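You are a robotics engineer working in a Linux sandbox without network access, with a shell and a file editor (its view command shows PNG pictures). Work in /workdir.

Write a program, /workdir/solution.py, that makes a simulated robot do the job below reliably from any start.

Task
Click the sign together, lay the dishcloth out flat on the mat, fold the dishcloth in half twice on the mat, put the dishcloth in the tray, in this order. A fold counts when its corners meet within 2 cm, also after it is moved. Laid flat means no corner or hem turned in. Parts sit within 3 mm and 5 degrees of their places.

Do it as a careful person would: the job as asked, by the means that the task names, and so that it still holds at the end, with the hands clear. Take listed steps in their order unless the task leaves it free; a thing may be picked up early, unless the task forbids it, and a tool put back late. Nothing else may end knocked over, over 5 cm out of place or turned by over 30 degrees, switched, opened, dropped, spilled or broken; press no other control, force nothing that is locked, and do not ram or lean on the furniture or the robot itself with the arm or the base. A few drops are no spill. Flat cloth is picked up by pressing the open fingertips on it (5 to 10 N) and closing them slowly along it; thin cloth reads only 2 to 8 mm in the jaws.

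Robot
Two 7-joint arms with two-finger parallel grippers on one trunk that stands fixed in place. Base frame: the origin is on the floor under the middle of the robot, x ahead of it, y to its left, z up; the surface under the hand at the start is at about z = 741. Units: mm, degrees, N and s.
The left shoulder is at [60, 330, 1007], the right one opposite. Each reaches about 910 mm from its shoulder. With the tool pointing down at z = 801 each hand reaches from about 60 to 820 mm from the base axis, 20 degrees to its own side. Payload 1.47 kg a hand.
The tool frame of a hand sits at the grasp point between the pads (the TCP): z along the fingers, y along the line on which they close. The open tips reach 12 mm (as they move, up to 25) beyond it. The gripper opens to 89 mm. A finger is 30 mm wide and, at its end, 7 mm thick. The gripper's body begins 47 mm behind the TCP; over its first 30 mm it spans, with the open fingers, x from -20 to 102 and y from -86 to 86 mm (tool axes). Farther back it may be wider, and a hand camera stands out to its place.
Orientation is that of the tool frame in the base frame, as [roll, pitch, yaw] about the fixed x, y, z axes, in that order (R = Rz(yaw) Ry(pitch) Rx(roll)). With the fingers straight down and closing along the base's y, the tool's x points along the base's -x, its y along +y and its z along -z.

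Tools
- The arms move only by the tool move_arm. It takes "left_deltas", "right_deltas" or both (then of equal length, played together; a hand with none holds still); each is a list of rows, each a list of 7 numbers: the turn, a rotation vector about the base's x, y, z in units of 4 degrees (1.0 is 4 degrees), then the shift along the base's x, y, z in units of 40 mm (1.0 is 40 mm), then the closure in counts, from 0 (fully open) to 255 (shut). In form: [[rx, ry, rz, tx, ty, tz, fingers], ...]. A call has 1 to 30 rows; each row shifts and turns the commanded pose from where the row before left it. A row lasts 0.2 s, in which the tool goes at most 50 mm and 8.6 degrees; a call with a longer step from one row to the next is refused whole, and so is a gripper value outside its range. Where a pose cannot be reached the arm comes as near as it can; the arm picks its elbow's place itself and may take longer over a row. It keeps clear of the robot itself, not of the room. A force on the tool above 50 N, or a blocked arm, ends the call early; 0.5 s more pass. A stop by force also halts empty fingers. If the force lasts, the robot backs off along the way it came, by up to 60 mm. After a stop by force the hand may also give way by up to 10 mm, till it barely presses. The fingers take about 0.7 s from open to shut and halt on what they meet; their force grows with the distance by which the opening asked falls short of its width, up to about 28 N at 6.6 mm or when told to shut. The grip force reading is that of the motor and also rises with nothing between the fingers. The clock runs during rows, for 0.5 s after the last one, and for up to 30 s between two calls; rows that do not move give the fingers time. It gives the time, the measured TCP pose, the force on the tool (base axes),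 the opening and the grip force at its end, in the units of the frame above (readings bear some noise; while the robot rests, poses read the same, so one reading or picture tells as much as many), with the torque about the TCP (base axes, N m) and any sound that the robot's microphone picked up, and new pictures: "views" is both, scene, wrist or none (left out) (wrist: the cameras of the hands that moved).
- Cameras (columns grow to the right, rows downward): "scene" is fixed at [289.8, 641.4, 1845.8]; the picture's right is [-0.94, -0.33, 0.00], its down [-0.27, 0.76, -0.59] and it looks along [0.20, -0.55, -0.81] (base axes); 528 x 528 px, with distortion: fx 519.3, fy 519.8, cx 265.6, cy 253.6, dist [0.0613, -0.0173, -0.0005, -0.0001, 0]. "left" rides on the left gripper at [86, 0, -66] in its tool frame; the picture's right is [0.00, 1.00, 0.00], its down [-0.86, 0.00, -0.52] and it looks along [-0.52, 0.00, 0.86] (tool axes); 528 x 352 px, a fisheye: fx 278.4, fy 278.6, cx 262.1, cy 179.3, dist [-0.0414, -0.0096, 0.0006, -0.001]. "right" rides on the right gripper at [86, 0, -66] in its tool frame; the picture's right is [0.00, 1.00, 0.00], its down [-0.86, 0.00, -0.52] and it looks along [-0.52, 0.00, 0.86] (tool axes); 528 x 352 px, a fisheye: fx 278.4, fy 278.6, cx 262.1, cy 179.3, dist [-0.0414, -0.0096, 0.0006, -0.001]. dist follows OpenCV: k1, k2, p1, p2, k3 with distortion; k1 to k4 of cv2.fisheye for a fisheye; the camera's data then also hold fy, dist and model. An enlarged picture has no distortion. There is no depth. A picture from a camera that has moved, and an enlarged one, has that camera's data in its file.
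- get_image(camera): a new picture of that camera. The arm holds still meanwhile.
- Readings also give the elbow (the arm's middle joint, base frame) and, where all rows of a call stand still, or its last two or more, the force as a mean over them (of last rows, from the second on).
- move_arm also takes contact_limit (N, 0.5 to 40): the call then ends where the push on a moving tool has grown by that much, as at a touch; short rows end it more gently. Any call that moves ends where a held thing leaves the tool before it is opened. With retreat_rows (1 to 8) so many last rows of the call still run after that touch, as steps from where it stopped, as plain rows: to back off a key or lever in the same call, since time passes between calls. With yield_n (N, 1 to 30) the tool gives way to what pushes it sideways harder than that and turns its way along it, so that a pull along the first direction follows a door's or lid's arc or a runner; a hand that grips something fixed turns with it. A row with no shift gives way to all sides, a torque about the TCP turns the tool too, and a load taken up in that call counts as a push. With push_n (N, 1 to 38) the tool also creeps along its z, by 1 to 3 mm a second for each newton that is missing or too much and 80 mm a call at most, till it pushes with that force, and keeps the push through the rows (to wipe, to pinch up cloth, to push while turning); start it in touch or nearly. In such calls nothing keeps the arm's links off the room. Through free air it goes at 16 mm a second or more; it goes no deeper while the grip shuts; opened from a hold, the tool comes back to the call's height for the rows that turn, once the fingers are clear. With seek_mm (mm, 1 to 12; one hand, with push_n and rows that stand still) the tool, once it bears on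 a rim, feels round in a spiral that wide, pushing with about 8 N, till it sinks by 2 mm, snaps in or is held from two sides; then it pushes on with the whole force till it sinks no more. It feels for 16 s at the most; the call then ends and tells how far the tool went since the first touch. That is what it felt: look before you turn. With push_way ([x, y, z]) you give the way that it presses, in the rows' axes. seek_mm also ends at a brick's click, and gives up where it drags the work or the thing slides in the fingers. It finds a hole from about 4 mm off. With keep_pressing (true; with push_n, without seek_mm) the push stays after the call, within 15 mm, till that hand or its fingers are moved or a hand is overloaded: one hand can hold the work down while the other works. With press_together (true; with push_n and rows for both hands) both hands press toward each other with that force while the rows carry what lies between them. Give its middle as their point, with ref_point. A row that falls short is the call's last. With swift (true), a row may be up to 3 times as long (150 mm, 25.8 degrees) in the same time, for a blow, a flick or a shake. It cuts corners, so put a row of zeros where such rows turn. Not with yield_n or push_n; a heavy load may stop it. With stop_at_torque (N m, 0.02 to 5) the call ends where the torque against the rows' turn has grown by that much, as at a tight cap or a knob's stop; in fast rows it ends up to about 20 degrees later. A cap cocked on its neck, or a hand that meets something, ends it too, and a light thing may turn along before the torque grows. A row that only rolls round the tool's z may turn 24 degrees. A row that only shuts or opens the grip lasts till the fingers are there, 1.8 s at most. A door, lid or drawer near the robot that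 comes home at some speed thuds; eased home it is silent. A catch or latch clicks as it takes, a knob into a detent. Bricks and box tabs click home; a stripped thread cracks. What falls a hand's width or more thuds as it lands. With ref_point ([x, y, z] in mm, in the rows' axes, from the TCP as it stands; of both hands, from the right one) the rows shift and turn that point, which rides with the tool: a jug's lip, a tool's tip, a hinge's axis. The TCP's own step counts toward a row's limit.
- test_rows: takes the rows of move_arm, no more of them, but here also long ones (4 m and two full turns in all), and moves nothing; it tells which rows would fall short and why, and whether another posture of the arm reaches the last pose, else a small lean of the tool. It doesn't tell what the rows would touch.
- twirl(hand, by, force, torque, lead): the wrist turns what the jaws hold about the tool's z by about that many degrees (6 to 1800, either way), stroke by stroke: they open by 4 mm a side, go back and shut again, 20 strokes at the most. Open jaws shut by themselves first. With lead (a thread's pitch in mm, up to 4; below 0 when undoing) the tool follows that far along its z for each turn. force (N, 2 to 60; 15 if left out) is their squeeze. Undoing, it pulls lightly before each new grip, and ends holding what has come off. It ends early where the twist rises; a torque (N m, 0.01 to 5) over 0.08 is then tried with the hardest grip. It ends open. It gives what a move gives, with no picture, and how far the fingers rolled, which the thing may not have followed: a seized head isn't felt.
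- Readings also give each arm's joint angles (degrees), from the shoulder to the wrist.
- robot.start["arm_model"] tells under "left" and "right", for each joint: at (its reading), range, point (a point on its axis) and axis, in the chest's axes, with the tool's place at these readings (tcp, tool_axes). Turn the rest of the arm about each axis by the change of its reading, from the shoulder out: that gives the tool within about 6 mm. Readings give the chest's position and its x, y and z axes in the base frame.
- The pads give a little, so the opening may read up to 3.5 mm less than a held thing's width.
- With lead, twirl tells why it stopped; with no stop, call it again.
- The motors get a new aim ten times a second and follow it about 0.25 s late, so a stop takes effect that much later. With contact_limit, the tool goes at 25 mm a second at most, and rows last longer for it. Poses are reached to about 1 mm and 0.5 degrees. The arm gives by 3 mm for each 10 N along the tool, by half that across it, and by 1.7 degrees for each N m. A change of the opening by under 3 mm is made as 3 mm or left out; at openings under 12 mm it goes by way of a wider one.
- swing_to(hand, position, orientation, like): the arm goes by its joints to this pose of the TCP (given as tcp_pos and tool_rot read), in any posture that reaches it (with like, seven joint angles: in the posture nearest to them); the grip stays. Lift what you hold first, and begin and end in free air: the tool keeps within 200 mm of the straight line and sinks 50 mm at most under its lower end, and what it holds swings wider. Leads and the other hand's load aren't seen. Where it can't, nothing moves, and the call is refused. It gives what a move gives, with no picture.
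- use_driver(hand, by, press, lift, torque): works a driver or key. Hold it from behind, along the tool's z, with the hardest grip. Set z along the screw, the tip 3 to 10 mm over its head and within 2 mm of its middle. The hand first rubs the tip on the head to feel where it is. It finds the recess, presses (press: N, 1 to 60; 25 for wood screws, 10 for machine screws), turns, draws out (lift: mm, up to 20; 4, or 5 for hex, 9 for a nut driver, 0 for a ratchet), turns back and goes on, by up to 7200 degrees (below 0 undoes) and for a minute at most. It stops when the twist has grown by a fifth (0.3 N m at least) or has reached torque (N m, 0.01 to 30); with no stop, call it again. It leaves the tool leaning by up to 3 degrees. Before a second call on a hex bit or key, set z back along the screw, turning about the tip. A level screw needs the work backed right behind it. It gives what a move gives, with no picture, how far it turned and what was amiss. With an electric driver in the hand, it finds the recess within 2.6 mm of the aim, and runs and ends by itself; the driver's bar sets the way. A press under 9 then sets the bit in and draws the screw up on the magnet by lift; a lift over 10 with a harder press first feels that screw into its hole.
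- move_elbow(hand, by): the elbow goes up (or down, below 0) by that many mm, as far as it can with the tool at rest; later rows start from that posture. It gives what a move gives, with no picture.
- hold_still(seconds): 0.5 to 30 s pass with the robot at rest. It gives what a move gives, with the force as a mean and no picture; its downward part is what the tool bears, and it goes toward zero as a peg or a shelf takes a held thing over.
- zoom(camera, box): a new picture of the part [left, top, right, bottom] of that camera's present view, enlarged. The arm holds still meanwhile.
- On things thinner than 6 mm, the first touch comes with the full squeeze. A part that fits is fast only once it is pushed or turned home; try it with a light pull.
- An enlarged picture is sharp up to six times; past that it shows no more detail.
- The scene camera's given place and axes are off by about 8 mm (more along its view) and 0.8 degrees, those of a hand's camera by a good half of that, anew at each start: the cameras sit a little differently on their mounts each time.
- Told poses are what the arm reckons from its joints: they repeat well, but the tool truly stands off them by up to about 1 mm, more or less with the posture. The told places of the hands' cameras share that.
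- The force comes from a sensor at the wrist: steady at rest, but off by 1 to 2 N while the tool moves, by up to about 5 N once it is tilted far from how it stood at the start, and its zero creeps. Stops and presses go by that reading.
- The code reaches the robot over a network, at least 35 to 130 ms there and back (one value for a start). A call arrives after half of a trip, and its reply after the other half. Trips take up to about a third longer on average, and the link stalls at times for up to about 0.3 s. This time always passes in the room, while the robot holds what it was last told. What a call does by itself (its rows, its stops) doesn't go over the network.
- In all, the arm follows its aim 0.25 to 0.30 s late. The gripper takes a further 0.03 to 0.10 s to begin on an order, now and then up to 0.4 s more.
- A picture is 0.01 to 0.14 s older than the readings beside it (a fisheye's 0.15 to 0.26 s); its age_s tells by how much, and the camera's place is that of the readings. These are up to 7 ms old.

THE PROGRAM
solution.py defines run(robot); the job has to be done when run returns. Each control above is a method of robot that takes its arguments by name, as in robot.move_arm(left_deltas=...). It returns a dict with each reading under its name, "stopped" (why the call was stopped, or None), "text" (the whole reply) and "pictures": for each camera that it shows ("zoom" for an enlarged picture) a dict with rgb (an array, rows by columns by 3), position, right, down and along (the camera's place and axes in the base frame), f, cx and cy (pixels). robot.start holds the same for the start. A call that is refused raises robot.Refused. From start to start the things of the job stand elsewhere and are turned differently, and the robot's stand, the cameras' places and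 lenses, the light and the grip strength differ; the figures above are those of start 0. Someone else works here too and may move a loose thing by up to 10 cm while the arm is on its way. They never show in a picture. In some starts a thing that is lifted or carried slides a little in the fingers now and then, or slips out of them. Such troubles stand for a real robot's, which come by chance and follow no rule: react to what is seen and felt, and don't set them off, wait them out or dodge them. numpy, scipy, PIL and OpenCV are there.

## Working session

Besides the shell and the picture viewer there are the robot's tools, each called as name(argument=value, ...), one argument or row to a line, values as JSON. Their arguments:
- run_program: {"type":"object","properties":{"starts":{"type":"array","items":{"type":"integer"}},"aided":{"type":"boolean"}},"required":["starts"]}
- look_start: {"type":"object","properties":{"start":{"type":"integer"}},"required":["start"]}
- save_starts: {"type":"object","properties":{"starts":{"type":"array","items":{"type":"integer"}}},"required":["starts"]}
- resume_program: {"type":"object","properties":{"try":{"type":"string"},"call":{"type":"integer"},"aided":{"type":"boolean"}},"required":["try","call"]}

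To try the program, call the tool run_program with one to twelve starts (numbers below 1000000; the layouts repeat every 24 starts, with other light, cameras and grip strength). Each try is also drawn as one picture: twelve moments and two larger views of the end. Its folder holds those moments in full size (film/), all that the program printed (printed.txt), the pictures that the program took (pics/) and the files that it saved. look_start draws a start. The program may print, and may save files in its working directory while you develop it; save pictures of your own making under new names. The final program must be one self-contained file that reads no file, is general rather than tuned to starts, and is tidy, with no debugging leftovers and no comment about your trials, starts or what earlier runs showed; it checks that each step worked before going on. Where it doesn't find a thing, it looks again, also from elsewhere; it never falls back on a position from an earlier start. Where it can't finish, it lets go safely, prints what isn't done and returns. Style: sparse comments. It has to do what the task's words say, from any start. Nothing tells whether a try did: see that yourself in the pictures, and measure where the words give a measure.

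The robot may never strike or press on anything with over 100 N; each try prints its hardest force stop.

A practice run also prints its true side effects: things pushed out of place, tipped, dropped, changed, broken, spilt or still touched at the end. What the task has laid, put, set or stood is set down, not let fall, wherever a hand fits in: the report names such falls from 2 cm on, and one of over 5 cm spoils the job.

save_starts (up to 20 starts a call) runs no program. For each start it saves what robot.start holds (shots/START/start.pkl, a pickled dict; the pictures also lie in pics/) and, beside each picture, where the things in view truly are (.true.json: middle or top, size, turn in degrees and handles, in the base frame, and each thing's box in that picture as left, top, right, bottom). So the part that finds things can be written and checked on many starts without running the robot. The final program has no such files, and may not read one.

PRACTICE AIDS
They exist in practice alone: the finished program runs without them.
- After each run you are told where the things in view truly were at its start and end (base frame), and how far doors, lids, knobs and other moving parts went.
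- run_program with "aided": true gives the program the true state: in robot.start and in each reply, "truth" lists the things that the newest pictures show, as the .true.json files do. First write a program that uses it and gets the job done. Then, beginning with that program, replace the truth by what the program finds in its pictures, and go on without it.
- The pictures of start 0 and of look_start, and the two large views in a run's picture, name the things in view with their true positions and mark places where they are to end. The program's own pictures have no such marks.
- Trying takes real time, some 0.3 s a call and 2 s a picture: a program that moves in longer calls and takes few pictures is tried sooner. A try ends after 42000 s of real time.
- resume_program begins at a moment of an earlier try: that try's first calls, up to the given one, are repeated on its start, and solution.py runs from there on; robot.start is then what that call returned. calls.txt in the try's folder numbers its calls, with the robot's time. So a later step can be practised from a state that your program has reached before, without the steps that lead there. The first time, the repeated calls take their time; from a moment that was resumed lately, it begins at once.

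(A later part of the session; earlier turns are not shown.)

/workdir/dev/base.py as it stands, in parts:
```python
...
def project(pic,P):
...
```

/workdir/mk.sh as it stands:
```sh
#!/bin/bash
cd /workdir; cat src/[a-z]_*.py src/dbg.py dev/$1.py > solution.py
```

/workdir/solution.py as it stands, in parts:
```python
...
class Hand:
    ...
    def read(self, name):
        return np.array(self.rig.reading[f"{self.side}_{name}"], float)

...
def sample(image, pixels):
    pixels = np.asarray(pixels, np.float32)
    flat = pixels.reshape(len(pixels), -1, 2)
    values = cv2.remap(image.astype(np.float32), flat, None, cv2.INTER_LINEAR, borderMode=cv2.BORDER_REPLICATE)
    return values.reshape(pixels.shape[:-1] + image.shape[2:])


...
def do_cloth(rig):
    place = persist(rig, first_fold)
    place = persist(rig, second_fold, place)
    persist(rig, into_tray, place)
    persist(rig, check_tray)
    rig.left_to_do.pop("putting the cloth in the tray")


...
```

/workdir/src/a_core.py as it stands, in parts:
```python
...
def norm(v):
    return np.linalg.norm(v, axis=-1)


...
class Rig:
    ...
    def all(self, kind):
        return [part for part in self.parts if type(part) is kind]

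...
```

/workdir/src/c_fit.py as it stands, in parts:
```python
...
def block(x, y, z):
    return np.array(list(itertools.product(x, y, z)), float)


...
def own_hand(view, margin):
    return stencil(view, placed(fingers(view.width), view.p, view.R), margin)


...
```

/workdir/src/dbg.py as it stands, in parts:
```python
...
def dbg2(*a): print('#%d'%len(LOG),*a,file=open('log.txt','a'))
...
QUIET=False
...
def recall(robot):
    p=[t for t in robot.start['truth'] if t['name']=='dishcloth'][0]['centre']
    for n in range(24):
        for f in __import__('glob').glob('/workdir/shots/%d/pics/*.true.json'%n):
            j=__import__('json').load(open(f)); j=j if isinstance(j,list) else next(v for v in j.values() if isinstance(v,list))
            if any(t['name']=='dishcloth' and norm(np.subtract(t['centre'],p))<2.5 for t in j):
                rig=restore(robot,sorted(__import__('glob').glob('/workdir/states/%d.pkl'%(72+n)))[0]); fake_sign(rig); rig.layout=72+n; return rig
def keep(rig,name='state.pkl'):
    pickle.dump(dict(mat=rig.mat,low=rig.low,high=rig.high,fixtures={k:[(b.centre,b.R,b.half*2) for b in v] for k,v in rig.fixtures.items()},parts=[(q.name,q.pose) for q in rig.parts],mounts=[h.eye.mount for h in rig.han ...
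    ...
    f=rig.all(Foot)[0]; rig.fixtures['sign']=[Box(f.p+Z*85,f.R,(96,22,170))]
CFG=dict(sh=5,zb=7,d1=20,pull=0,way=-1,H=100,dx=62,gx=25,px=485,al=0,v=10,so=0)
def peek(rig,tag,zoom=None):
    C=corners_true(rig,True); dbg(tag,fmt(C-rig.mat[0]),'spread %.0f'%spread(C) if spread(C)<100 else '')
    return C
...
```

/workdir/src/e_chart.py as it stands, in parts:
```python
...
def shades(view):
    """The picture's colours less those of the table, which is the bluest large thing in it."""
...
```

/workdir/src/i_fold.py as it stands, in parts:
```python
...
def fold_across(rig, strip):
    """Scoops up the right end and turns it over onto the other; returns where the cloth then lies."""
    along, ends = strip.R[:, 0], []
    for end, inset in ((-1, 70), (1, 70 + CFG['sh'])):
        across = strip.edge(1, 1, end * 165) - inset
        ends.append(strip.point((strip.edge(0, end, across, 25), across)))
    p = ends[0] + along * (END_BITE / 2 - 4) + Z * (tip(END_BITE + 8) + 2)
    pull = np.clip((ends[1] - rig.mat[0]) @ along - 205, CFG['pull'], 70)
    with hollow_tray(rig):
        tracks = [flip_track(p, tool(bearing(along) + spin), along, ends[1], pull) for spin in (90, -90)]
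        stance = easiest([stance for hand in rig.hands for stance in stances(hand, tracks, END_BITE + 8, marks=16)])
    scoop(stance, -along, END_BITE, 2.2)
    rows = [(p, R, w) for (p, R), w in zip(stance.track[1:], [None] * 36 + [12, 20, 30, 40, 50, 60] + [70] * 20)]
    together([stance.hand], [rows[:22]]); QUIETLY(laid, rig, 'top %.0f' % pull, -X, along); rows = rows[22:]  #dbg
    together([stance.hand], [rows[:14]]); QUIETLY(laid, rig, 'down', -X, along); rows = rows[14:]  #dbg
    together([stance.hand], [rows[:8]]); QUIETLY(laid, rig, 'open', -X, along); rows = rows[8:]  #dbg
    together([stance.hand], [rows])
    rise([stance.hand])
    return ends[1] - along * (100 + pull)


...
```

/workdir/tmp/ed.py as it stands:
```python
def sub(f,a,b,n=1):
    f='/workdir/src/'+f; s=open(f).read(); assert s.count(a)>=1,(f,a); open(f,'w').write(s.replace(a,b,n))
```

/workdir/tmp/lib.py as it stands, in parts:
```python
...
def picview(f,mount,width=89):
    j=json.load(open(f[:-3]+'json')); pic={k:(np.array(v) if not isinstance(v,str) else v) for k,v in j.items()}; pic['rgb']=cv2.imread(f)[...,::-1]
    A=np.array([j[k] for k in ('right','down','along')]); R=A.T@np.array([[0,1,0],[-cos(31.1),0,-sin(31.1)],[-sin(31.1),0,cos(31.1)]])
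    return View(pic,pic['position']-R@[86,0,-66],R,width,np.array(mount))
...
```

```bash
cd /workdir; cat > tmp/e1.py <<'P'
exec(open('/workdir/tmp/ed.py').read())
s=open('/workdir/src/i_fold.py').read()
for t in 'sabc': s=s.replace("'%s', -X, Y)"%t,"'%s', np.cross(outward, Z), -outward)"%t)
s=s.replace("-X, along)","np.cross(Z, along), along)")
open('/workdir/src/i_fold.py','w').write(s)
sub('dbg.py','gx=25,px=485','gx=35,px=530')
P
python tmp/e1.py
cat > dev/e69.py <<'P'
def run(robot):
    global QUIET; c=CFG; QUIET=True
    rig=recall(robot); keep(rig); rig.left_to_do=collections.defaultdict(int,{"putting the cloth in the tray":0})
    line=[l for l in open('/workdir/dev/cfgs.txt') if l.startswith(('%d '%rig.layout,'* '))][0].split(' ',1)[1].strip(); dbg2('CFG',line)
    c.update(eval('dict(%s)'%line))
    try: do_cloth(rig)
    except (Failed,Hopeless) as why: print('FAILED',why); peek(rig,'end')
P
cat > tmp/design.py <<'P'
import sys,random
starts=eval(sys.argv[1]); F=eval('dict(%s)'%sys.argv[2]); n=len(starts); import numpy as np
best=None
for _ in range(3000):
    cols={k:random.sample((list(v)*n)[:n],n) for k,v in F.items()}
    var=[c for c in cols.values() if len(set(c))>1]
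    C=np.abs(np.corrcoef(var)-np.eye(len(var))).max() if len(var)>1 else 0
    if best is None or C<best[0]: best=C,cols
open('/workdir/dev/cfgs.txt','w').write(''.join('%d %s\n'%(72+s%24,','.join('%s=%s'%(k,v[i]) for k,v in best[1].items())) for i,s in enumerate(starts)))
P
cat > tmp/coll.py <<'P'
import sys,glob,re,numpy as np
def load(pat):
    for d in sorted(glob.glob('/workdir/runs/%s_start*'%pat)):
        try: L=[l.split(' ',1)[1].strip() for l in open(d+'/log.txt')]
        except OSError: continue
        o=dict(run=d.split('/')[-1].replace('_start',':'),cfg={},sc=[])
        for l in L:
            w=l.split()
            if not w: continue
            if w[0]=='CFG': o['cfg']=eval('dict(%s)'%l[4:])
            if w[0]=='scoop': o['sc'].append((float(w[1]),float(w[2])))
            if w[0]=='top': o['pull']=w[1]
            if w[0] in('s','a','b','c','open','down') and len(w)==3 and w[2][0]=='y': o[w[0]]=np.array(eval(w[1])); o[w[0]+'y']=int(w[2][1:])
            if w[0] in('quarter','tray') and 'SPREAD' in l: o[w[0]]=np.array(eval(w[-3])); o[w[0]+'S']=int(w[-1]); o[w[0]+'yaw']=int(w[4]); o[w[0]+'m']=w[1]
            if w[0]=='quarter' and len(w)==2: o['qy']=eval(w[1])[1][1]
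            if w[0]=='strip' and 'B-T' in l: o['strip']=w[-2]+w[-1]
        yield o
f=lambda a:str(np.array(a).tolist()).replace(' ','')
if __name__=='__main__':
  for o in load(sys.argv[1]):
    g=lambda k:f(o[k][2]) if k in o else '-'
    print(o['run'],','.join('%s%s'%kv for kv in o['cfg'].items()),o.get('strip',''),'p'+o.get('pull','-'),'sc',' '.join('%.0f/%.0f'%s for s in o['sc']),'| Q',f(o['quarter']) if 'quarter' in o else '-',o.get('quarterS'),'dy',o.get('qy',0)-o.get('openy',0),'|',g('s'),g('b'),'| T',f(o['tray']) if 'tray' in o else '-',o.get('trayS'),o.get('traym',''))
P
python tmp/coll.py 128 | grep -v None; python tmp/design.py "[72,73,74,75,76,77,78,79,80,82,86,91]" "al=(0,12),so=(-20,0,20),H=(80,100,120),v=(10,20)"; ./mk.sh e69; python -m pyflakes solution.py | head
```

```text
128:86  [2,-5][4,-5] p0 sc 8/6 4/4 | Q [[4,-5,-2],[2,1,1],[4,-2,10]] 12 dy 0 | [-4,-10,11] [-14,-11,3] | T [[2,0,-6],[0,-3,-2],[-20,-17,-15]] 30 m0.92
128:87  [1,-5][3,-7] p0 sc 6/6 4/4 | Q [[2,-5,-1],[-4,3,2],[0,2,10]] 13 dy 30 | [-3,-2,10] [-2,-4,6] | T [[-3,-5,-7],[-3,-4,-3],[-1,-3,0]] 9 m0.91
128:89  [-1,-5][5,-7] p1 sc 6/6 4/4 | Q [[0,-6,-2],[-1,3,2],[5,1,10]] 15 dy 30 | [1,-2,8] [0,-9,3] | T [[-2,0,-4],[2,-2,0],[-2,-3,-2]] 6 m0.91
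128:90  [-2,-6][5,-8] p0 sc 8/6 4/4 | Q [[-2,-7,0],[-3,-4,2],[3,-5,14]] 15 dy 30 | [-1,-8,14] [-3,-7,13] | T [[-2,-1,-5],[-5,-3,-2],[-8,-6,-4]] 11 m0.91
128:91  [-1,-8][5,-10] p48 sc 6/6 6/4 | Q [[-1,-7,-1],[-2,-17,3],[0,-14,10]] 18 dy 11 | [-9,-27,9] [-18,-32,1] | T [[-3,-4,-5],[-5,-14,-16],[-15,-20,-21]] 32 m0.94
128:94  [-1,-6][5,-6] p3 sc 9/6 6/4 | Q [[0,-6,-1],[1,-1,2],[6,-1,12]] 15 dy 24 | [3,-4,13] [3,-9,10] | T [[-2,-1,-5],[3,-4,-4],[2,-5,-3]] 6 m0.91
python3.13: No module named pyflakes
```

run_program(
  starts=[72,73,74,75,76,77,78,79,80,82,86,91],
  aided=true,
)

```text
start 72: the program ran to its end; ended at 233 s after 128 calls; force stops 0; side effects: none; picture: runs/131_start72/film.png
truly, at the start (base frame, mm): card frame middle [678.0, -317.0, 769.0], turned -164.0 degrees; offer card middle [693.0, 149.0, 778.0], turned -87.0 degrees; header clip middle [689.0, 272.0, 755.0], turned 82.0 degrees; sign post middle [685.0, -209.0, 749.0], turned 176.0 degrees; sign post middle [670.0, -111.0, 749.0], turned 98.0 degrees; dishcloth middle [458.0, 253.0, 739.0], its own corners [[316.0, 462.0, 741.0], [273.0, 199.0, 674.0], [592.0, 52.0, 742.0], [691.0, 315.0, 741.0]], 100% lying open; mat top [490.0, -100.0, 741.0], turned -90.0 degrees; show tray top [545.0, -543.0, 744.0], turned -80.0 degrees
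truly, at the end (base frame, mm): card frame middle [678.0, -317.0, 769.0], turned -164.0 degrees; offer card middle [693.0, 149.0, 778.0], turned -87.0 degrees; header clip middle [689.0, 272.0, 755.0], turned 82.0 degrees; sign post middle [685.0, -208.0, 749.0], turned 86.0 degrees; sign post middle [670.0, -111.0, 749.0], turned 98.0 degrees; dishcloth middle [551.0, -528.0, 751.0], its own corners [[610.0, -438.0, 761.0], [600.0, -433.0, 765.0], [603.0, -428.0, 769.0], [602.0, -429.0, 765.0]], 26% lying open; mat top [490.0, -100.0, 741.0], turned -90.0 degrees; show tray top [548.0, -551.0, 744.0], turned -81.0 degrees; tray middle [548.0, -551.0, 772.0], turned -81.0 degrees

start 73: the program ran to its end; ended at 203 s after 117 calls; force stops 0; side effects: none; picture: runs/131_start73/film.png
truly, at the start (base frame, mm): card frame middle [697.0, -111.0, 769.0], turned 155.0 degrees; offer card middle [720.0, 269.0, 778.0], turned -76.0 degrees; header clip middle [720.0, 394.0, 755.0], turned -136.0 degrees; sign post middle [685.0, 221.0, 750.0], turned -93.0 degrees; sign post middle [765.0, 160.0, 749.0], turned -97.0 degrees; dishcloth middle [477.0, 346.0, 741.0], its own corners [[274.0, 496.0, 736.0], [271.0, 214.0, 738.0], [672.0, 204.0, 741.0], [676.0, 479.0, 741.0]], 100% lying open; mat top [490.0, 0.0, 741.0], turned -90.0 degrees; show tray top [533.0, -393.0, 744.0], turned -91.0 degrees; card block middle [718.0, 269.0, 750.0], turned -76.0 degrees; tray middle [533.0, -393.0, 771.0], turned -91.0 degrees; sign foot middle [715.0, 100.0, 752.0], turned -90.0 degrees
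truly, at the end (base frame, mm): card frame middle [697.0, -111.0, 769.0], turned 155.0 degrees; offer card middle [720.0, 270.0, 778.0], turned -76.0 degrees; header clip middle [720.0, 394.0, 755.0], turned -136.0 degrees; sign post middle [612.0, 226.0, 750.0], turned 160.0 degrees; sign post middle [765.0, 160.0, 749.0], turned -97.0 degrees; dishcloth middle [491.0, 1.0, 742.0], its own corners [[345.0, -203.0, 742.0], [626.0, -201.0, 742.0], [628.0, 194.0, 742.0], [353.0, 198.0, 742.0]], 100% lying open; mat top [490.0, 0.0, 741.0], turned -90.0 degrees; show tray top [533.0, -393.0, 744.0], turned -91.0 degrees; sign foot middle [715.0, 100.0, 752.0], turned -90.0 degrees; card block middle [718.0, 269.0, 750.0], turned -76.0 degrees; tray middle [533.0, -393.0, 771.0], turned -91.0 degrees; leaflet middle [898.0, 121.0, 873.0], turned -92.0 degrees
FAILED the cloth could not be laid out on the mat

start 74: the program ran to its end; ended at 227 s after 130 calls; force stops 0; side effects: none; picture: runs/131_start74/film.png
truly, at the start (base frame, mm): card frame middle [746.0, -218.0, 768.0], turned 42.0 degrees; offer card middle [724.0, 163.0, 778.0], turned -62.0 degrees; header clip middle [749.0, 254.0, 755.0], turned -138.0 degrees; sign post middle [667.0, -189.0, 749.0], turned -68.0 degrees; dishcloth middle [449.0, 237.0, 739.0], its own corners [[273.0, 397.0, 711.0], [276.0, 119.0, 690.0], [634.0, 90.0, 742.0], [655.0, 361.0, 741.0]], 95% lying open; mat top [490.0, -100.0, 741.0], turned -90.0 degrees; show tray top [610.0, -449.0, 744.0], turned -94.0 degrees; card block middle [723.0, 162.0, 750.0], turned -62.0 degrees; sign foot middle [715.0, 0.0, 752.0], turned -90.0 degrees
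truly, at the end (base frame, mm): card frame middle [746.0, -218.0, 768.0], turned 42.0 degrees; offer card middle [724.0, 163.0, 778.0], turned -62.0 degrees; header clip middle [749.0, 254.0, 755.0], turned -138.0 degrees; sign post middle [616.0, 198.0, 749.0], turned 124.0 degrees; sign post middle [667.0, -189.0, 749.0], turned -68.0 degrees; dishcloth middle [556.0, -431.0, 750.0], its own corners [[621.0, -338.0, 765.0], [619.0, -338.0, 763.0], [613.0, -335.0, 765.0], [618.0, -340.0, 755.0]], 27% lying open; mat top [490.0, -100.0, 741.0], turned -90.0 degrees; show tray top [610.0, -449.0, 744.0], turned -94.0 degrees; tray middle [610.0, -449.0, 771.0], turned -94.0 degrees

start 75: the program ran to its end; ended at 229 s after 126 calls; force stops 0; side effects: none; picture: runs/131_start75/film.png
truly, at the start (base frame, mm): card frame middle [620.0, -316.0, 769.0], turned -156.0 degrees; offer card middle [679.0, 106.0, 778.0], turned -88.0 degrees; header clip middle [637.0, 122.0, 755.0], turned -90.0 degrees; sign post middle [657.0, -143.0, 749.0], turned 165.0 degrees; sign post middle [663.0, -226.0, 749.0], turned -94.0 degrees; dishcloth middle [408.0, 213.0, 740.0], its own corners [[218.0, 345.0, 702.0], [217.0, 64.0, 725.0], [614.0, 87.0, 741.0], [593.0, 368.0, 741.0]], 100% lying open; mat top [440.0, -150.0, 741.0], turned -90.0 degrees; show tray top [544.0, -545.0, 744.0], turned -101.0 degrees; card block middle [677.0, 106.0, 750.0], turned -88.0 degrees; sign foot middle [665.0, -50.0, 752.0], turned -90.0 degrees; leaflet middle [838.0, -18.0, 873.0], turned -98.0 degrees
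truly, at the end (base frame, mm): card frame middle [620.0, -316.0, 769.0], turned -156.0 degrees; offer card middle [679.0, 106.0, 778.0], turned -88.0 degrees; header clip middle [637.0, 122.0, 755.0], turned -90.0 degrees; sign post middle [657.0, -143.0, 749.0], turned 165.0 degrees; sign post middle [663.0, -226.0, 749.0], turned -94.0 degrees; dishcloth middle [519.0, -525.0, 750.0], its own corners [[569.0, -434.0, 775.0], [565.0, -431.0, 774.0], [566.0, -429.0, 774.0], [570.0, -434.0, 766.0]], 27% lying open; mat top [440.0, -150.0, 741.0], turned -90.0 degrees; show tray top [544.0, -545.0, 744.0], turned -101.0 degrees; tray middle [544.0, -545.0, 771.0], turned -101.0 degrees

start 76: the program ran to its end; ended at 232 s after 129 calls; force stops 0; side effects: none; picture: runs/131_start76/film.png
truly, at the start (base frame, mm): card frame middle [619.0, -209.0, 769.0], turned 18.0 degrees; offer card middle [644.0, 78.0, 778.0], turned -92.0 degrees; header clip middle [706.0, 148.0, 755.0], turned 96.0 degrees; sign post middle [659.0, -328.0, 749.0], turned 115.0 degrees; sign post middle [742.0, -320.0, 749.0], turned -153.0 degrees; dishcloth middle [402.0, 270.0, 739.0], its own corners [[249.0, 472.0, 741.0], [223.0, 204.0, 671.0], [547.0, 77.0, 742.0], [631.0, 345.0, 741.0]], 100% lying open; mat top [440.0, -150.0, 741.0], turned -90.0 degrees; show tray top [490.0, -585.0, 744.0], turned -92.0 degrees
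truly, at the end (base frame, mm): card frame middle [619.0, -209.0, 769.0], turned 18.0 degrees; offer card middle [644.0, 78.0, 778.0], turned -92.0 degrees; header clip middle [706.0, 148.0, 755.0], turned 96.0 degrees; sign post middle [659.0, -328.0, 749.0], turned 115.0 degrees; sign post middle [742.0, -320.0, 749.0], turned -153.0 degrees; dishcloth middle [457.0, -566.0, 750.0], its own corners [[528.0, -476.0, 762.0], [525.0, -479.0, 758.0], [510.0, -470.0, 769.0], [514.0, -474.0, 761.0]], 26% lying open; mat top [440.0, -150.0, 741.0], turned -90.0 degrees; show tray top [490.0, -585.0, 744.0], turned -92.0 degrees; tray middle [490.0, -585.0, 771.0], turned -92.0 degrees
Trying again: the tray is not in sight.
Trying again: the tray is not in sight.
Trying again: the tray is not in sight.
FAILED it failed three times

start 77: the program ran to its end; ended at 227 s after 127 calls; force stops 0; side effects: none; picture: runs/131_start77/film.png
truly, at the start (base frame, mm): card frame middle [683.0, -55.0, 768.0], turned -178.0 degrees; offer card middle [697.0, 162.0, 778.0], turned -103.0 degrees; header clip middle [634.0, 251.0, 755.0], turned 95.0 degrees; sign post middle [738.0, -223.0, 749.0], turned 125.0 degrees; sign post middle [677.0, -166.0, 749.0], turned -86.0 degrees; dishcloth middle [400.0, 307.0, 739.0], its own corners [[221.0, 406.0, 675.0], [227.0, 132.0, 738.0], [622.0, 213.0, 741.0], [561.0, 488.0, 741.0]], 100% lying open; mat top [440.0, -50.0, 741.0], turned -90.0 degrees; show tray top [524.0, -487.0, 744.0], turned -81.0 degrees; sign foot middle [665.0, 50.0, 752.0], turned -90.0 degrees; card block middle [696.0, 162.0, 750.0], turned -103.0 degrees; tray middle [524.0, -487.0, 771.0], turned -81.0 degrees
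truly, at the end (base frame, mm): card frame middle [683.0, -55.0, 768.0], turned -178.0 degrees; offer card middle [697.0, 162.0, 778.0], turned -103.0 degrees; header clip middle [634.0, 251.0, 755.0], turned 95.0 degrees; sign post middle [738.0, -223.0, 749.0], turned 125.0 degrees; sign post middle [677.0, -166.0, 749.0], turned -86.0 degrees; dishcloth middle [522.0, -480.0, 749.0], its own corners [[567.0, -373.0, 757.0], [565.0, -373.0, 756.0], [564.0, -373.0, 754.0], [567.0, -376.0, 747.0]], 27% lying open; mat top [440.0, -50.0, 741.0], turned -90.0 degrees; show tray top [524.0, -487.0, 744.0], turned -81.0 degrees; tray middle [524.0, -487.0, 771.0], turned -81.0 degrees

start 78: the program ran to its end; ended at 250 s after 137 calls; force stops 0; side effects: none; picture: runs/131_start78/film.png
truly, at the start (base frame, mm): card frame middle [730.0, -184.0, 768.0], turned 11.0 degrees; offer card middle [705.0, 273.0, 778.0], turned -88.0 degrees; header clip middle [632.0, 271.0, 755.0], turned 58.0 degrees; sign post middle [732.0, 163.0, 749.0], turned -108.0 degrees; sign post middle [698.0, 32.0, 749.0], turned -12.0 degrees; dishcloth middle [421.0, 375.0, 740.0], its own corners [[241.0, 553.0, 741.0], [213.0, 275.0, 709.0], [593.0, 205.0, 742.0], [638.0, 483.0, 741.0]], 100% lying open; mat top [440.0, 50.0, 741.0], turned -90.0 degrees; show tray top [475.0, -394.0, 744.0], turned -90.0 degrees; tray middle [475.0, -394.0, 771.0], turned -90.0 degrees; sign foot middle [665.0, 150.0, 752.0], turned -90.0 degrees; card block middle [703.0, 273.0, 750.0], turned -88.0 degrees
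truly, at the end (base frame, mm): card frame middle [730.0, -184.0, 768.0], turned 11.0 degrees; offer card middle [705.0, 273.0, 778.0], turned -88.0 degrees; header clip middle [632.0, 271.0, 755.0], turned 58.0 degrees; sign post middle [732.0, 163.0, 749.0], turned -108.0 degrees; sign post middle [698.0, 32.0, 749.0], turned -12.0 degrees; dishcloth middle [448.0, -386.0, 750.0], its own corners [[524.0, -301.0, 749.0], [506.0, -287.0, 755.0], [509.0, -286.0, 753.0], [509.0, -289.0, 747.0]], 28% lying open; mat top [440.0, 50.0, 741.0], turned -90.0 degrees; show tray top [475.0, -394.0, 744.0], turned -90.0 degrees; tray middle [475.0, -394.0, 771.0], turned -90.0 degrees
Trying again: no clear way for the left arm.

start 79: the program ran to its end; ended at 237 s after 131 calls; force stops 0; side effects: none; picture: runs/131_start79/film.png
truly, at the start (base frame, mm): card frame middle [712.0, -244.0, 768.0], turned 175.0 degrees; offer card middle [581.0, 219.0, 778.0], turned -60.0 degrees; header clip middle [592.0, 334.0, 755.0], turned -137.0 degrees; sign post middle [651.0, -147.0, 749.0], turned -98.0 degrees; sign post middle [597.0, -94.0, 749.0], turned 95.0 degrees; dishcloth middle [361.0, 337.0, 739.0], its own corners [[212.0, 542.0, 741.0], [173.0, 276.0, 679.0], [502.0, 141.0, 742.0], [592.0, 407.0, 741.0]], 100% lying open; mat top [390.0, -50.0, 741.0], turned -90.0 degrees; show tray top [499.0, -434.0, 744.0], turned -95.0 degrees; card block middle [579.0, 218.0, 750.0], turned -60.0 degrees; sign foot middle [615.0, 50.0, 752.0], turned -90.0 degrees; leaflet middle [812.0, 90.0, 873.0], turned -90.0 degrees
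truly, at the end (base frame, mm): card frame middle [712.0, -244.0, 768.0], turned 175.0 degrees; offer card middle [581.0, 219.0, 778.0], turned -60.0 degrees; header clip middle [586.0, 335.0, 755.0], turned -144.0 degrees; sign post middle [651.0, -147.0, 749.0], turned -98.0 degrees; sign post middle [597.0, -94.0, 749.0], turned 95.0 degrees; dishcloth middle [471.0, -417.0, 751.0], its own corners [[514.0, -320.0, 776.0], [511.0, -320.0, 775.0], [508.0, -319.0, 773.0], [510.0, -320.0, 768.0]], 26% lying open; mat top [390.0, -50.0, 741.0], turned -90.0 degrees; show tray top [499.0, -434.0, 744.0], turned -95.0 degrees; tray middle [499.0, -434.0, 771.0], turned -95.0 degrees
Trying again: no clear way for the left arm.

start 80: the program ran to its end; ended at 266 s after 143 calls; force stops 0; side effects: none; picture: runs/131_start80/film.png
truly, at the start (base frame, mm): card frame middle [684.0, -127.0, 768.0], turned -114.0 degrees; offer card middle [679.0, 257.0, 778.0], turned -88.0 degrees; header clip middle [702.0, 403.0, 755.0], turned 6.0 degrees; sign post middle [610.0, 261.0, 749.0], turned -27.0 degrees; sign post middle [803.0, -183.0, 749.0], turned 130.0 degrees; dishcloth middle [409.0, 314.0, 740.0], its own corners [[273.0, 526.0, 741.0], [222.0, 265.0, 677.0], [545.0, 121.0, 742.0], [633.0, 347.0, 741.0]], 97% lying open; mat top [440.0, 0.0, 741.0], turned -90.0 degrees; show tray top [522.0, -421.0, 744.0], turned -87.0 degrees; card block middle [677.0, 256.0, 750.0], turned -88.0 degrees; sign foot middle [665.0, 100.0, 752.0], turned -90.0 degrees; tray middle [522.0, -421.0, 771.0], turned -87.0 degrees
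truly, at the end (base frame, mm): card frame middle [684.0, -127.0, 768.0], turned -114.0 degrees; offer card middle [679.0, 257.0, 778.0], turned -88.0 degrees; header clip middle [702.0, 403.0, 755.0], turned 6.0 degrees; sign post middle [610.0, 261.0, 749.0], turned -27.0 degrees; sign post middle [803.0, -183.0, 749.0], turned 130.0 degrees; dishcloth middle [477.0, -413.0, 750.0], its own corners [[538.0, -317.0, 758.0], [531.0, -314.0, 757.0], [532.0, -311.0, 756.0], [533.0, -314.0, 751.0]], 27% lying open; mat top [440.0, 0.0, 741.0], turned -90.0 degrees; show tray top [522.0, -421.0, 744.0], turned -87.0 degrees; tray middle [522.0, -421.0, 771.0], turned -87.0 degrees

start 82: the program ran to its end; ended at 218 s after 127 calls; force stops 0; side effects: none; picture: runs/131_start82/film.png
truly, at the start (base frame, mm): card frame middle [700.0, -240.0, 768.0], turned -79.0 degrees; offer card middle [743.0, 162.0, 778.0], turned -100.0 degrees; header clip middle [721.0, 269.0, 755.0], turned -3.0 degrees; sign post middle [676.0, -98.0, 750.0], turned -20.0 degrees; sign post middle [767.0, -70.0, 749.0], turned 109.0 degrees; dishcloth middle [461.0, 312.0, 740.0], its own corners [[267.0, 431.0, 698.0], [274.0, 153.0, 736.0], [673.0, 198.0, 741.0], [637.0, 477.0, 741.0]], 100% lying open; mat top [490.0, -50.0, 741.0], turned -90.0 degrees; show tray top [592.0, -472.0, 744.0], turned -91.0 degrees; sign foot middle [715.0, 50.0, 752.0], turned -90.0 degrees
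truly, at the end (base frame, mm): card frame middle [700.0, -240.0, 768.0], turned -79.0 degrees; offer card middle [743.0, 162.0, 778.0], turned -100.0 degrees; header clip middle [721.0, 269.0, 755.0], turned -3.0 degrees; sign post middle [676.0, -98.0, 750.0], turned -20.0 degrees; sign post middle [767.0, -70.0, 749.0], turned 109.0 degrees; dishcloth middle [548.0, -461.0, 751.0], its own corners [[606.0, -368.0, 772.0], [605.0, -368.0, 767.0], [604.0, -366.0, 768.0], [606.0, -370.0, 760.0]], 26% lying open; mat top [490.0, -50.0, 741.0], turned -90.0 degrees; show tray top [590.0, -481.0, 744.0], turned -90.0 degrees; tray middle [590.0, -481.0, 772.0], turned -90.0 degrees

start 86: the program ran to its end; ended at 235 s after 124 calls; force stops 0; side effects: none; picture: runs/131_start86/film.png
truly, at the start (base frame, mm): card frame middle [751.0, -263.0, 768.0], turned -141.0 degrees; offer card middle [763.0, 161.0, 778.0], turned -71.0 degrees; header clip middle [779.0, 326.0, 755.0], turned -79.0 degrees; sign post middle [690.0, 205.0, 749.0], turned -34.0 degrees; sign post middle [721.0, -60.0, 749.0], turned 54.0 degrees; dishcloth middle [510.0, 308.0, 739.0], its own corners [[378.0, 523.0, 741.0], [322.0, 264.0, 675.0], [637.0, 106.0, 742.0], [741.0, 358.0, 741.0]], 100% lying open; mat top [540.0, -50.0, 741.0], turned -90.0 degrees; show tray top [629.0, -493.0, 744.0], turned -84.0 degrees
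truly, at the end (base frame, mm): card frame middle [751.0, -263.0, 768.0], turned -141.0 degrees; offer card middle [763.0, 161.0, 778.0], turned -71.0 degrees; header clip middle [779.0, 326.0, 755.0], turned -79.0 degrees; sign post middle [690.0, 205.0, 749.0], turned -34.0 degrees; sign post middle [721.0, -60.0, 749.0], turned 54.0 degrees; dishcloth middle [574.0, -482.0, 750.0], its own corners [[637.0, -386.0, 758.0], [636.0, -387.0, 756.0], [639.0, -382.0, 757.0], [639.0, -390.0, 746.0]], 27% lying open; mat top [540.0, -50.0, 741.0], turned -90.0 degrees; show tray top [629.0, -493.0, 744.0], turned -84.0 degrees; tray middle [629.0, -493.0, 771.0], turned -84.0 degrees

start 91: the program ran to its end; ended at 277 s after 154 calls; force stops 0; side effects: none; picture: runs/131_start91/film.png
truly, at the start (base frame, mm): card frame middle [669.0, -75.0, 768.0], turned -85.0 degrees; offer card middle [709.0, 313.0, 778.0], turned -87.0 degrees; header clip middle [718.0, 443.0, 755.0], turned -23.0 degrees; sign post middle [704.0, 47.0, 749.0], turned 46.0 degrees; sign post middle [780.0, -97.0, 749.0], turned -25.0 degrees; dishcloth middle [473.0, 459.0, 740.0], its own corners [[259.0, 562.0, 708.0], [298.0, 286.0, 741.0], [694.0, 361.0, 741.0], [638.0, 637.0, 741.0]], 100% lying open; mat top [490.0, 50.0, 741.0], turned -90.0 degrees; show tray top [551.0, -321.0, 744.0], turned -99.0 degrees; tray middle [551.0, -321.0, 771.0], turned -99.0 degrees
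truly, at the end (base frame, mm): card frame middle [669.0, -75.0, 768.0], turned -85.0 degrees; offer card middle [709.0, 313.0, 778.0], turned -87.0 degrees; header clip middle [718.0, 443.0, 755.0], turned -23.0 degrees; sign post middle [704.0, 47.0, 749.0], turned 46.0 degrees; sign post middle [780.0, -97.0, 749.0], turned -25.0 degrees; dishcloth middle [498.0, -295.0, 750.0], its own corners [[583.0, -217.0, 758.0], [573.0, -211.0, 765.0], [568.0, -209.0, 766.0], [571.0, -216.0, 753.0]], 27% lying open; mat top [490.0, 50.0, 741.0], turned -90.0 degrees; show tray top [551.0, -321.0, 744.0], turned -99.0 degrees; tray middle [551.0, -321.0, 771.0], turned -99.0 degrees
```

```bash
cd /workdir; python tmp/coll.py 131; grep -E "open m|square|slide" runs/131_start73/log.txt | cut -c1-150
```

```text
131:72 al12,so-20,H80,v20 [0,-5][6,-5] p0 sc 8/6 6/5 | Q [[0,-4,-2],[4,-2,1],[10,-4,10]] 16 dy 5 | [7,-7,8] [0,-10,7] | T [[1,-1,-4],[4,-4,-4],[-5,-11,-8]] 15 m0.94
131:73 al0,so0,H80,v10  p- sc  | Q - None dy 0 | - - | T - None 
131:74 al0,so-20,H100,v20 [-2,-6][5,-7] p67 sc 6/6 12/12 | Q [[-2,-5,-1],[-12,0,1],[-7,6,10]] 16 dy 7 | [-10,3,10] [-13,-5,2] | T [[-5,-5,-10],[-6,-3,-2],[-8,-3,0]] 12 m0.91
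131:75 al12,so20,H120,v20 [1,-5][4,-6] p17 sc 8/6 13/4 | Q [[2,-5,-1],[2,2,1],[7,6,11]] 17 dy 8 | [2,-2,12] [-1,-3,5] | T [[-3,-6,-8],[1,-2,0],[-2,-5,1]] 10 m0.92
131:76 al12,so20,H100,v10 [-2,-2][5,-7] p2 sc 8/6 7/7 | Q [[-3,-2,-1],[-2,1,1],[8,11,8]] 19 dy 1 | [6,9,8] [-5,3,7] | T - None 
131:77 al0,so20,H80,v10 [0,-5][3,-6] p1 sc 10/10 6/3 | Q [[0,-5,-1],[-1,3,2],[5,6,7]] 14 dy 0 | [5,6,6] [3,5,3] | T [[-2,-4,-7],[-1,0,2],[-3,-1,3]] 10 m0.90
131:78 al0,so0,H120,v20 [0,-5][5,-7] p0 sc 6/6 4/3 | Q [[0,-5,-1],[1,5,2],[5,6,11]] 17 dy 23 | [-6,-8,12] [-12,-15,1] | T [[0,-3,-6],[3,-1,2],[-15,-15,-4]] 24 m0.92
131:79 al12,so20,H100,v20 [-1,-2][5,-6] p22 sc 8/6 4/4 | Q [[0,-2,-1],[1,6,2],[5,3,10]] 13 dy 0 | [3,3,9] [0,3,8] | T [[-2,-1,-5],[-3,-2,2],[-6,-3,3]] 9 m0.86
131:80 al12,so0,H100,v10 [1,-6][4,-8] p0 sc 8/6 4/4 | Q [[2,-7,-1],[0,-1,2],[6,6,9]] 17 dy 5 | [-2,-2,9] [-7,-8,4] | T [[-1,-3,-5],[1,-3,1],[-5,-7,2]] 9 m0.90
131:82 al0,so0,H80,v20 [-1,-5][4,-6] p0 sc 8/6 14/13 | Q [[0,-5,-1],[2,0,2],[8,6,9]] 17 dy 2 | [7,4,9] [2,3,9] | T [[-2,-4,-8],[-1,-2,-1],[-2,-2,4]] 12 m0.90
131:86 al12,so-20,H120,v10 [1,-6][2,-6] p0 sc 6/6 13/12 | Q [[1,-6,-1],[2,-4,2],[8,6,6]] 15 dy 1 | [4,3,5] [2,1,3] | T [[0,-8,-11],[3,-5,-1],[2,-4,1]] 14 m0.91
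131:91 al0,so-20,H120,v10 [-1,-7][3,-15] p44 sc 6/6 12/8 | Q [[-1,-7,-2],[-5,0,1],[0,2,4]] 11 dy 27 | [-8,-3,3] [-13,-14,1] | T [[-4,-7,-13],[-5,-1,-1],[-16,-6,-8]] 19 m0.93
#9 open m0.84 a0.86 yaw -1 at [-12,346] warp 12 err 19
#9 slide [(1.0, '[160,-105,24]'), (3.7, '[-115,-105,24]')]
#29 open m0.94 a0.98 yaw 88 at [2,10] warp 9 err 11
#29 square (2, 3) [[-4,-6],[-13,7],[-8,13],[-5,-10]]
#48 open m0.94 a0.97 yaw 90 at [2,8] warp 9 err 13
#48 square (1, 0) [[-8,1],[-16,2],[-2,-1],[2,1]]
#67 open m0.94 a0.97 yaw 90 at [0,2] warp 9 err 14
#67 square (2, 3) [[1,-2],[-8,2],[2,3],[7,-4]]
#89 open m0.94 a0.97 yaw 90 at [0,4] warp 8 err 15
#89 square (1, 0) [[-3,-1],[-10,2],[1,0],[4,-2]]
#108 open m0.94 a0.97 yaw 89 at [2,0] warp 10 err 16
#108 square (1, 0) [[1,-2],[-9,3],[2,3],[5,-4]]
```

```bash
cd /workdir; for n in 78 79; do grep -vE "level|miss" runs/131_start$n/log.txt | cut -c1-110 | head -22; sed -n 1,200p runs/131_start$n/calls.txt | cut -c1-60 | awk '{printf "%s:%s ",$1,$2$3$4}' | cut -c1-1800; echo; done; cat > tmp/t_tray.py <<'P'
exec(open('/workdir/tmp/lib.py').read())
import sys
for d in sorted(glob.glob('/workdir/runs/1[23][81]_start*')):
    fs=sorted(glob.glob(d+'/pics/*_right.png'))
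    n=int(d.split('start')[1]); T={}
    for f in glob.glob('/workdir/shots/%d/pics/*.true.json'%(n%24)):
        j=json.load(open(f)); j=j if isinstance(j,list) else next(v for v in j.values() if isinstance(v,list))
        for t in j: T[t['name']]=t
    c=np.array(T['show tray']['top'],float); out=[]
    for f in fs[1:]:
        v=picview(f,np.zeros(6)); P=c+block((60,80,100),(-60,-30,0,30,60),(0,)); u=v.project(P)
        if norm(v.origin-c)<520 and ((u>10)&(u<v.size-10)).all() and not own_hand(v,8)[u[:,1].astype(int),u[:,0].astype(int)].any():
            out.append(np.median(sample(shades(v),u),0))
    if out: print(d[-11:],len(out),np.min(out,0),np.max(out,0))
P
python tmp/t_tray.py
```

```text
#0 CFG al=0,so=0,H=120,v=20
#15 open [[-199,499,0],[-227,221,-32],[153,151,1],[198,429,0]]
#15 open m0.87 a0.88 yaw -9 at [-20,320] warp 3 err 19
#15 slide [(1.6, '[160,-105,24]'), (7.8, '[-95,-105,24]')]
#37 open [[129,-207,1],[-153,-199,1],[-138,200,1],[142,195,1]]
#37 open m0.95 a0.98 yaw 88 at [0,2] warp 5 err 3
#43 place [30,0,0] 90
#54 pinch [2.4, 2.4]
#56 held [2.4, 2.4]
#70 strip [[78,198,1],[78,203,2],[81,-198,3],[76,-205,2]]
#70 strip m0.95 a1.00 yaw 90 B-T left,right [0,-5] [5,-7]
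#83 scoop 6.0 5.6
#85 top 0 [[0,-4,-1],[8,-222,141],[14,-220,130]] y194
#87 down [[-1,-4,-1],[-9,-59,10],[-2,-66,5]] y192
#89 open [[0,-5,-1],[1,6,2],[5,1,14]] y192
#106 quarter [[76,210,1],[76,215,2],[75,220,4],[71,221,13]]
#106 quarter m0.94 a0.99 yaw 92 [[0,-5,-1],[1,5,2],[5,6,11]] SPREAD 17
#107 way 17.5 [ 0.    0.21 -0.98] heading -90
#117 scoop 4.1 3.2
#118 s [[0,-4,-1],[0,3,2],[-6,-8,12]] y217
#120 a [[0,-5,-1],[1,2,2],[-11,-15,12]] y-33
#122 b [[0,-5,-1],[0,0,2],[-12,-15,1]] y-233
1:3.8sswing_to 2:4.7smove_arm 3:8.1sswing_to 4:9.5shold_still 5:9.6sget_image 6:11.8sswing_to 7:13.2shold_still 8:13.3sget_image 9:15.8sswing_to 10:16.7smove_arm 11:18.6sswing_to 12:21.3sswing_to 13:22.7shold_still 14:22.8sget_image 15:23.8sget_image 16:27.3smove_arm 17:29.8sswing_to 18:31.0smove_arm 19:34.5sswing_to 20:36.1smove_arm 21:37.8smove_arm 22:44.4smove_arm 23:47.8smove_arm 24:49.5smove_arm 25:51.3sswing_to 26:53.9sswing_to 27:55.2smove_arm 28:57.8sswing_to 29:59.2shold_still 30:59.3sget_image 31:62.6sswing_to 32:64.7smove_arm 33:66.7sswing_to 34:68.6sswing_to 35:70.0shold_still 36:70.0sget_image 37:70.9sget_image 38:73.6sswing_to 39:75.0shold_still 40:75.1sget_image 41:76.9sswing_to 42:78.3shold_still 43:78.4sget_image 44:80.7smove_arm 45:82.5sswing_to 46:84.6smove_arm 47:87.1sswing_to 48:88.7smove_arm 49:90.0smove_arm 50:92.2smove_arm 51:93.8smove_arm 52:95.5smove_arm 53:97.1smove_arm 54:102.2smove_arm 55:108.8smove_arm 56:112.5smove_arm 57:114.3smove_arm 58:116.1smove_arm 59:118.3sswing_to 60:119.6smove_arm 61:122.9sswing_to 62:124.3shold_still 63:124.4sget_image 64:127.6sswing_to 65:128.9smove_arm 66:131.5sswing_to 67:134.0sswing_to 68:135.4shold_still 69:135.5sget_image 70:136.3sget_image 71:139.1sswing_to 72:141.0sswing_to 73:142.4smove_arm 74:144.2sswing_to 75:146.8sswing_to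 76:149.2smove_arm 77:150.7smove_arm 78:152.5smove_arm 79:154.3smove_arm 80:156.2smove_arm 81:158.0smove_arm 82:161.9smove_arm 83:163.7smove_arm 84:168.7smove_arm 85:168.9sget_image 86:172.5smove_arm 87:172.6sget_image 88:174.9smove_arm 89:175.0sget_image 90:177.0smove_arm 91:178.7smove_arm 92:181.7sswing_to 93:183.5sswing_to 94:184.8shold_still 95:184.9sget_image 96:187.4sswing_to 97:188.5smove_arm 98:191.6sswing_to 99:192.9shold_still 100:193.0sget_image 101:195.4sswing_to 102:198.

#0 CFG al=12,so=20,H=100,v=20
#15 open [[-178,590,0],[-217,324,-62],[112,189,1],[202,455,0]]
#15 open m0.87 a0.89 yaw -20 at [-30,386] warp 7 err 49
#15 slide [(3.7, '[160,-60,24]'), (11.6, '[-75,-105,24]')]
#36 open [[134,-194,1],[-145,-195,1],[-143,204,1],[136,204,1]]
#36 open m0.93 a0.97 yaw 90 at [0,10] warp 2 err 3
#42 place [30,30,0] 100
#55 pinch [2.4, 2.4]
#57 held [2.4, 2.4]
#70 strip [[43,236,0],[42,238,2],[115,-154,3],[111,-161,2]]
#70 strip m0.92 a0.98 yaw 100 B-T left,right [-1,-2] [5,-6]
#77 scoop 8.1 6.3
#79 top 22 [[-1,-2,-1],[9,-228,137],[10,-223,131]] y200
#81 down [[-1,-1,-1],[3,-67,13],[5,-66,9]] y199
#83 open [[-1,-2,-2],[0,6,1],[5,0,14]] y199
#103 quarter [[48,197,1],[48,199,2],[46,205,4],[42,201,12]]
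#103 quarter m0.94 a0.99 yaw 102 [[0,-2,-1],[1,6,2],[5,3,10]] SPREAD 13
#104 way 16.6 [-0.04  0.2  -0.98] heading -79
#111 scoop 3.9 3.9
#112 s [[-1,-1,-2],[-1,5,1],[3,3,9]] y201
#114 a [[-1,-2,-1],[-2,4,2],[3,3,10]] y3
#116 b [[0,-2,-1],[-1,4,2],[0,3,8]] y-155
1:3.6sswing_to 2:4.5smove_arm 3:8.0sswing_to 4:9.3shold_still 5:9.4sget_image 6:12.4sswing_to 7:13.8shold_still 8:13.9sget_image 9:15.9sswing_to 10:18.6sswing_to 11:19.4smove_arm 12:22.1sswing_to 13:23.5shold_still 14:23.6sget_image 15:24.5sget_image 16:27.4smove_arm 17:30.1sswing_to 18:32.1smove_arm 19:35.7sswing_to 20:37.4smove_arm 21:39.0smove_arm 22:45.8smove_arm 23:49.6smove_arm 24:51.3smove_arm 25:55.1sswing_to 26:56.3smove_arm 27:59.1sswing_to 28:60.5shold_still 29:60.6sget_image 30:62.5sswing_to 31:65.2sswing_to 32:66.4smove_arm 33:69.1sswing_to 34:70.5shold_still 35:70.6sget_image 36:71.4sget_image 37:74.1sswing_to 38:75.5shold_still 39:75.6sget_image 40:77.2sswing_to 41:78.7shold_still 42:78.8sget_image 43:82.2sswing_to 44:83.2smove_arm 45:86.4sswing_to 46:88.4smove_arm 47:89.6sswing_to 48:91.8sswing_to 49:92.9sswing_to 50:94.7smove_arm 51:95.9smove_arm 52:98.2smove_arm 53:99.8smove_arm 54:101.5smove_arm 55:106.3smove_arm 56:113.0smove_arm 57:116.7smove_arm 58:119.3smove_arm 59:121.0smove_arm 60:123.5sswing_to 61:124.8smove_arm 62:127.9sswing_to 63:129.3shold_still 64:129.4sget_image 65:132.3sswing_to 66:133.6smove_arm 67:136.2sswing_to 68:137.6shold_still 69:137.7sget_image 70:138.5sget_image 71:139.9smove_arm 72:141.9sswing_to 73:143.6smove_arm 74:145.0smove_arm 75:146.9smove_arm 76:150.7smove_arm 77:152.6smove_arm 78:157.6smove_arm 79:157.7sget_image 80:161.3smove_arm 81:161.4sget_image 82:163.7smove_arm 83:163.7sget_image 84:165.8smove_arm 85:167.6smove_arm 86:168.7smove_arm 87:171.3sswing_to 88:174.0sswing_to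 89:175.3shold_still 90:175.4sget_image 91:177.0sswing_to 92:178.4shold_still 93:178.5sget_image 94:181.7sswing_to 95:184.5sswing_to 96:185.9shold_still 97:186.0sget_image 98:188.9sswing_to 99:190.9sswing_to 100:193.6sswing_to 101:195.0shold_still 102

128_start84 6 [ 0.01 -0.28  0.74] [ 0.03 -0.27  0.8 ]
128_start85 6 [-0.   -0.27  0.7 ] [ 0.05 -0.23  0.78]
128_start86 9 [-0.01 -0.28  0.71] [ 0.01 -0.27  0.76]
128_start87 7 [ 0.03 -0.24  0.65] [ 0.06 -0.22  0.71]
128_start88 5 [-0.   -0.28  0.77] [ 0.01 -0.27  0.81]
128_start89 11 [-0.02 -0.29  0.68] [ 0.02 -0.26  0.81]
128_start90 10 [-0.01 -0.28  0.7 ] [ 0.01 -0.27  0.75]
128_start91 10 [ 0.04 -0.23  0.55] [ 0.06 -0.22  0.7 ]
128_start92 6 [ 0.06 -0.24  0.69] [ 0.11 -0.22  0.74]
128_start93 3 [-0.01 -0.28  0.79] [-0.   -0.26  0.81]
128_start94 10 [-0.01 -0.28  0.68] [ 0.02 -0.25  0.84]
128_start95 2 [ 0.05 -0.24  0.68] [ 0.06 -0.23  0.75]
131_start72 6 [-0.   -0.28  0.5 ] [ 0.19 -0.27  0.76]
131_start73 5 [ 0.06 -0.24  0.76] [ 0.06 -0.24  0.76]
131_start74 7 [-0.01 -0.28  0.67] [ 0.   -0.27  0.75]
131_start75 3 [-0.02 -0.29  0.7 ] [-0.01 -0.28  0.72]
131_start76 5 [ 0.07 -0.24  0.66] [ 0.07 -0.24  0.66]
131_start77 6 [ 0.   -0.27  0.66] [ 0.02 -0.26  0.74]
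131_start78 5 [-0.   -0.29  0.82] [ 0.01 -0.28  0.85]
131_start79 6 [ 0.04 -0.25  0.67] [ 0.05 -0.25  0.7 ]
131_start80 6 [ 0.01 -0.25  0.67] [ 0.04 -0.24  0.72]
131_start82 6 [ 0.02 -0.23  0.64] [ 0.05 -0.22  0.7 ]
131_start86 6 [-0.   -0.27  0.72] [ 0.01 -0.26  0.74]
131_start91 8 [ 0.04 -0.23  0.55] [ 0.06 -0.21  0.69]
```

```bash
cd /workdir; cat > tmp/t_tray2.py <<'P'
exec(open('/workdir/tmp/lib.py').read())
import sys
for d in sorted(glob.glob('/workdir/runs/1[23][81]_start*')):
  n=int(d.split('start')[1]); T={}
  for f in glob.glob('/workdir/shots/%d/pics/*.true.json'%(n%24)):
        j=json.load(open(f)); j=j if isinstance(j,list) else next(v for v in j.values() if isinstance(v,list))
        for t in j: T[t['name']]=t
  print(d[-11:],end=' ')
  for side in ('right','left'):
    fs=sorted(glob.glob(d+'/pics/*_%s.png'%side)); c=np.array(T['mat']['top'],float); out=[]
    for f in fs[1:5]:
        v=picview(f,np.zeros(6)); P=c+block((-100,0,100),(-160,-100,0),(0,)); u=v.project(P); ok=((u>10)&(u<v.size-10)).all(1); u=u[ok]
        if len(u)>2: u=u[~own_hand(v,8)[u[:,1].astype(int),u[:,0].astype(int)]]
        if len(u)>2: out.append(np.median(sample(shades(v),u),0))
    print(side[0],np.median(out,0) if out else '-',end=' ')
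  print()
P
python tmp/t_tray2.py
```

```text
121_start72 r - l - 
121_start73 r - l - 
121_start74 r - l - 
121_start75 r - l - 
121_start76 r - l - 
121_start77 r - l - 
121_start78 r - l - 
121_start79 r - l - 
121_start80 r - l - 
121_start81 r - l - 
121_start82 r - l - 
121_start83 r - l - 
128_start84 r [ 0.08 -0.24  0.29] l [ 0.09 -0.25  0.33] 
128_start85 r [ 0.08 -0.24  0.31] l [ 0.06 -0.24  0.27] 
128_start86 r [ 0.09 -0.24  0.24] l [ 0.08 -0.24  0.23] 
128_start87 r [ 0.09 -0.24  0.27] l [ 0.09 -0.25  0.25] 
128_start88 r [ 0.09 -0.24  0.29] l [ 0.08 -0.24  0.29] 
128_start89 r [ 0.08 -0.24  0.32] l [ 0.07 -0.23  0.18] 
128_start90 r [ 0.09 -0.24  0.27] l [ 0.08 -0.24  0.29] 
128_start91 r [ 0.09 -0.25  0.36] l [ 0.08 -0.25  0.24] 
128_start92 r [ 0.09 -0.25  0.32] l [ 0.07 -0.25  0.25] 
128_start93 r [ 0.08 -0.23  0.3 ] l [ 0.07 -0.23  0.25] 
128_start94 r [ 0.08 -0.23  0.27] l [ 0.07 -0.23  0.27] 
128_start95 r [ 0.09 -0.24  0.3 ] l [ 0.07 -0.24  0.29] 
131_start72 r [ 0.25 -0.25  0.44] l [ 0.14 -0.25  0.21] 
131_start73 r [ 0.33 -0.27  0.37] l [ 0.36 -0.28  0.42] 
131_start74 r [ 0.27 -0.25  0.41] l [ 0.07 -0.25  0.15] 
131_start75 r [ 0.22 -0.26  0.38] l [ 0.15 -0.25  0.15] 
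131_start76 r [ 0.19 -0.26  0.29] l [ 0.09 -0.26  0.22] 
131_start77 r [ 0.27 -0.25  0.45] l [ 0.09 -0.25  0.2 ] 
131_start78 r [ 0.33 -0.25  0.51] l [ 0.09 -0.26  0.17] 
131_start79 r [ 0.27 -0.25  0.46] l [ 0.13 -0.26  0.19] 
131_start80 r [ 0.27 -0.27  0.53] l [ 0.21 -0.26  0.42] 
131_start82 r [ 0.24 -0.25  0.47] l [ 0.09 -0.26  0.25] 
131_start86 r [ 0.28 -0.25  0.45] l [ 0.08 -0.25  0.17] 
131_start91 r [ 0.32 -0.26  0.37] l [ 0.17 -0.25  0.24] 
```

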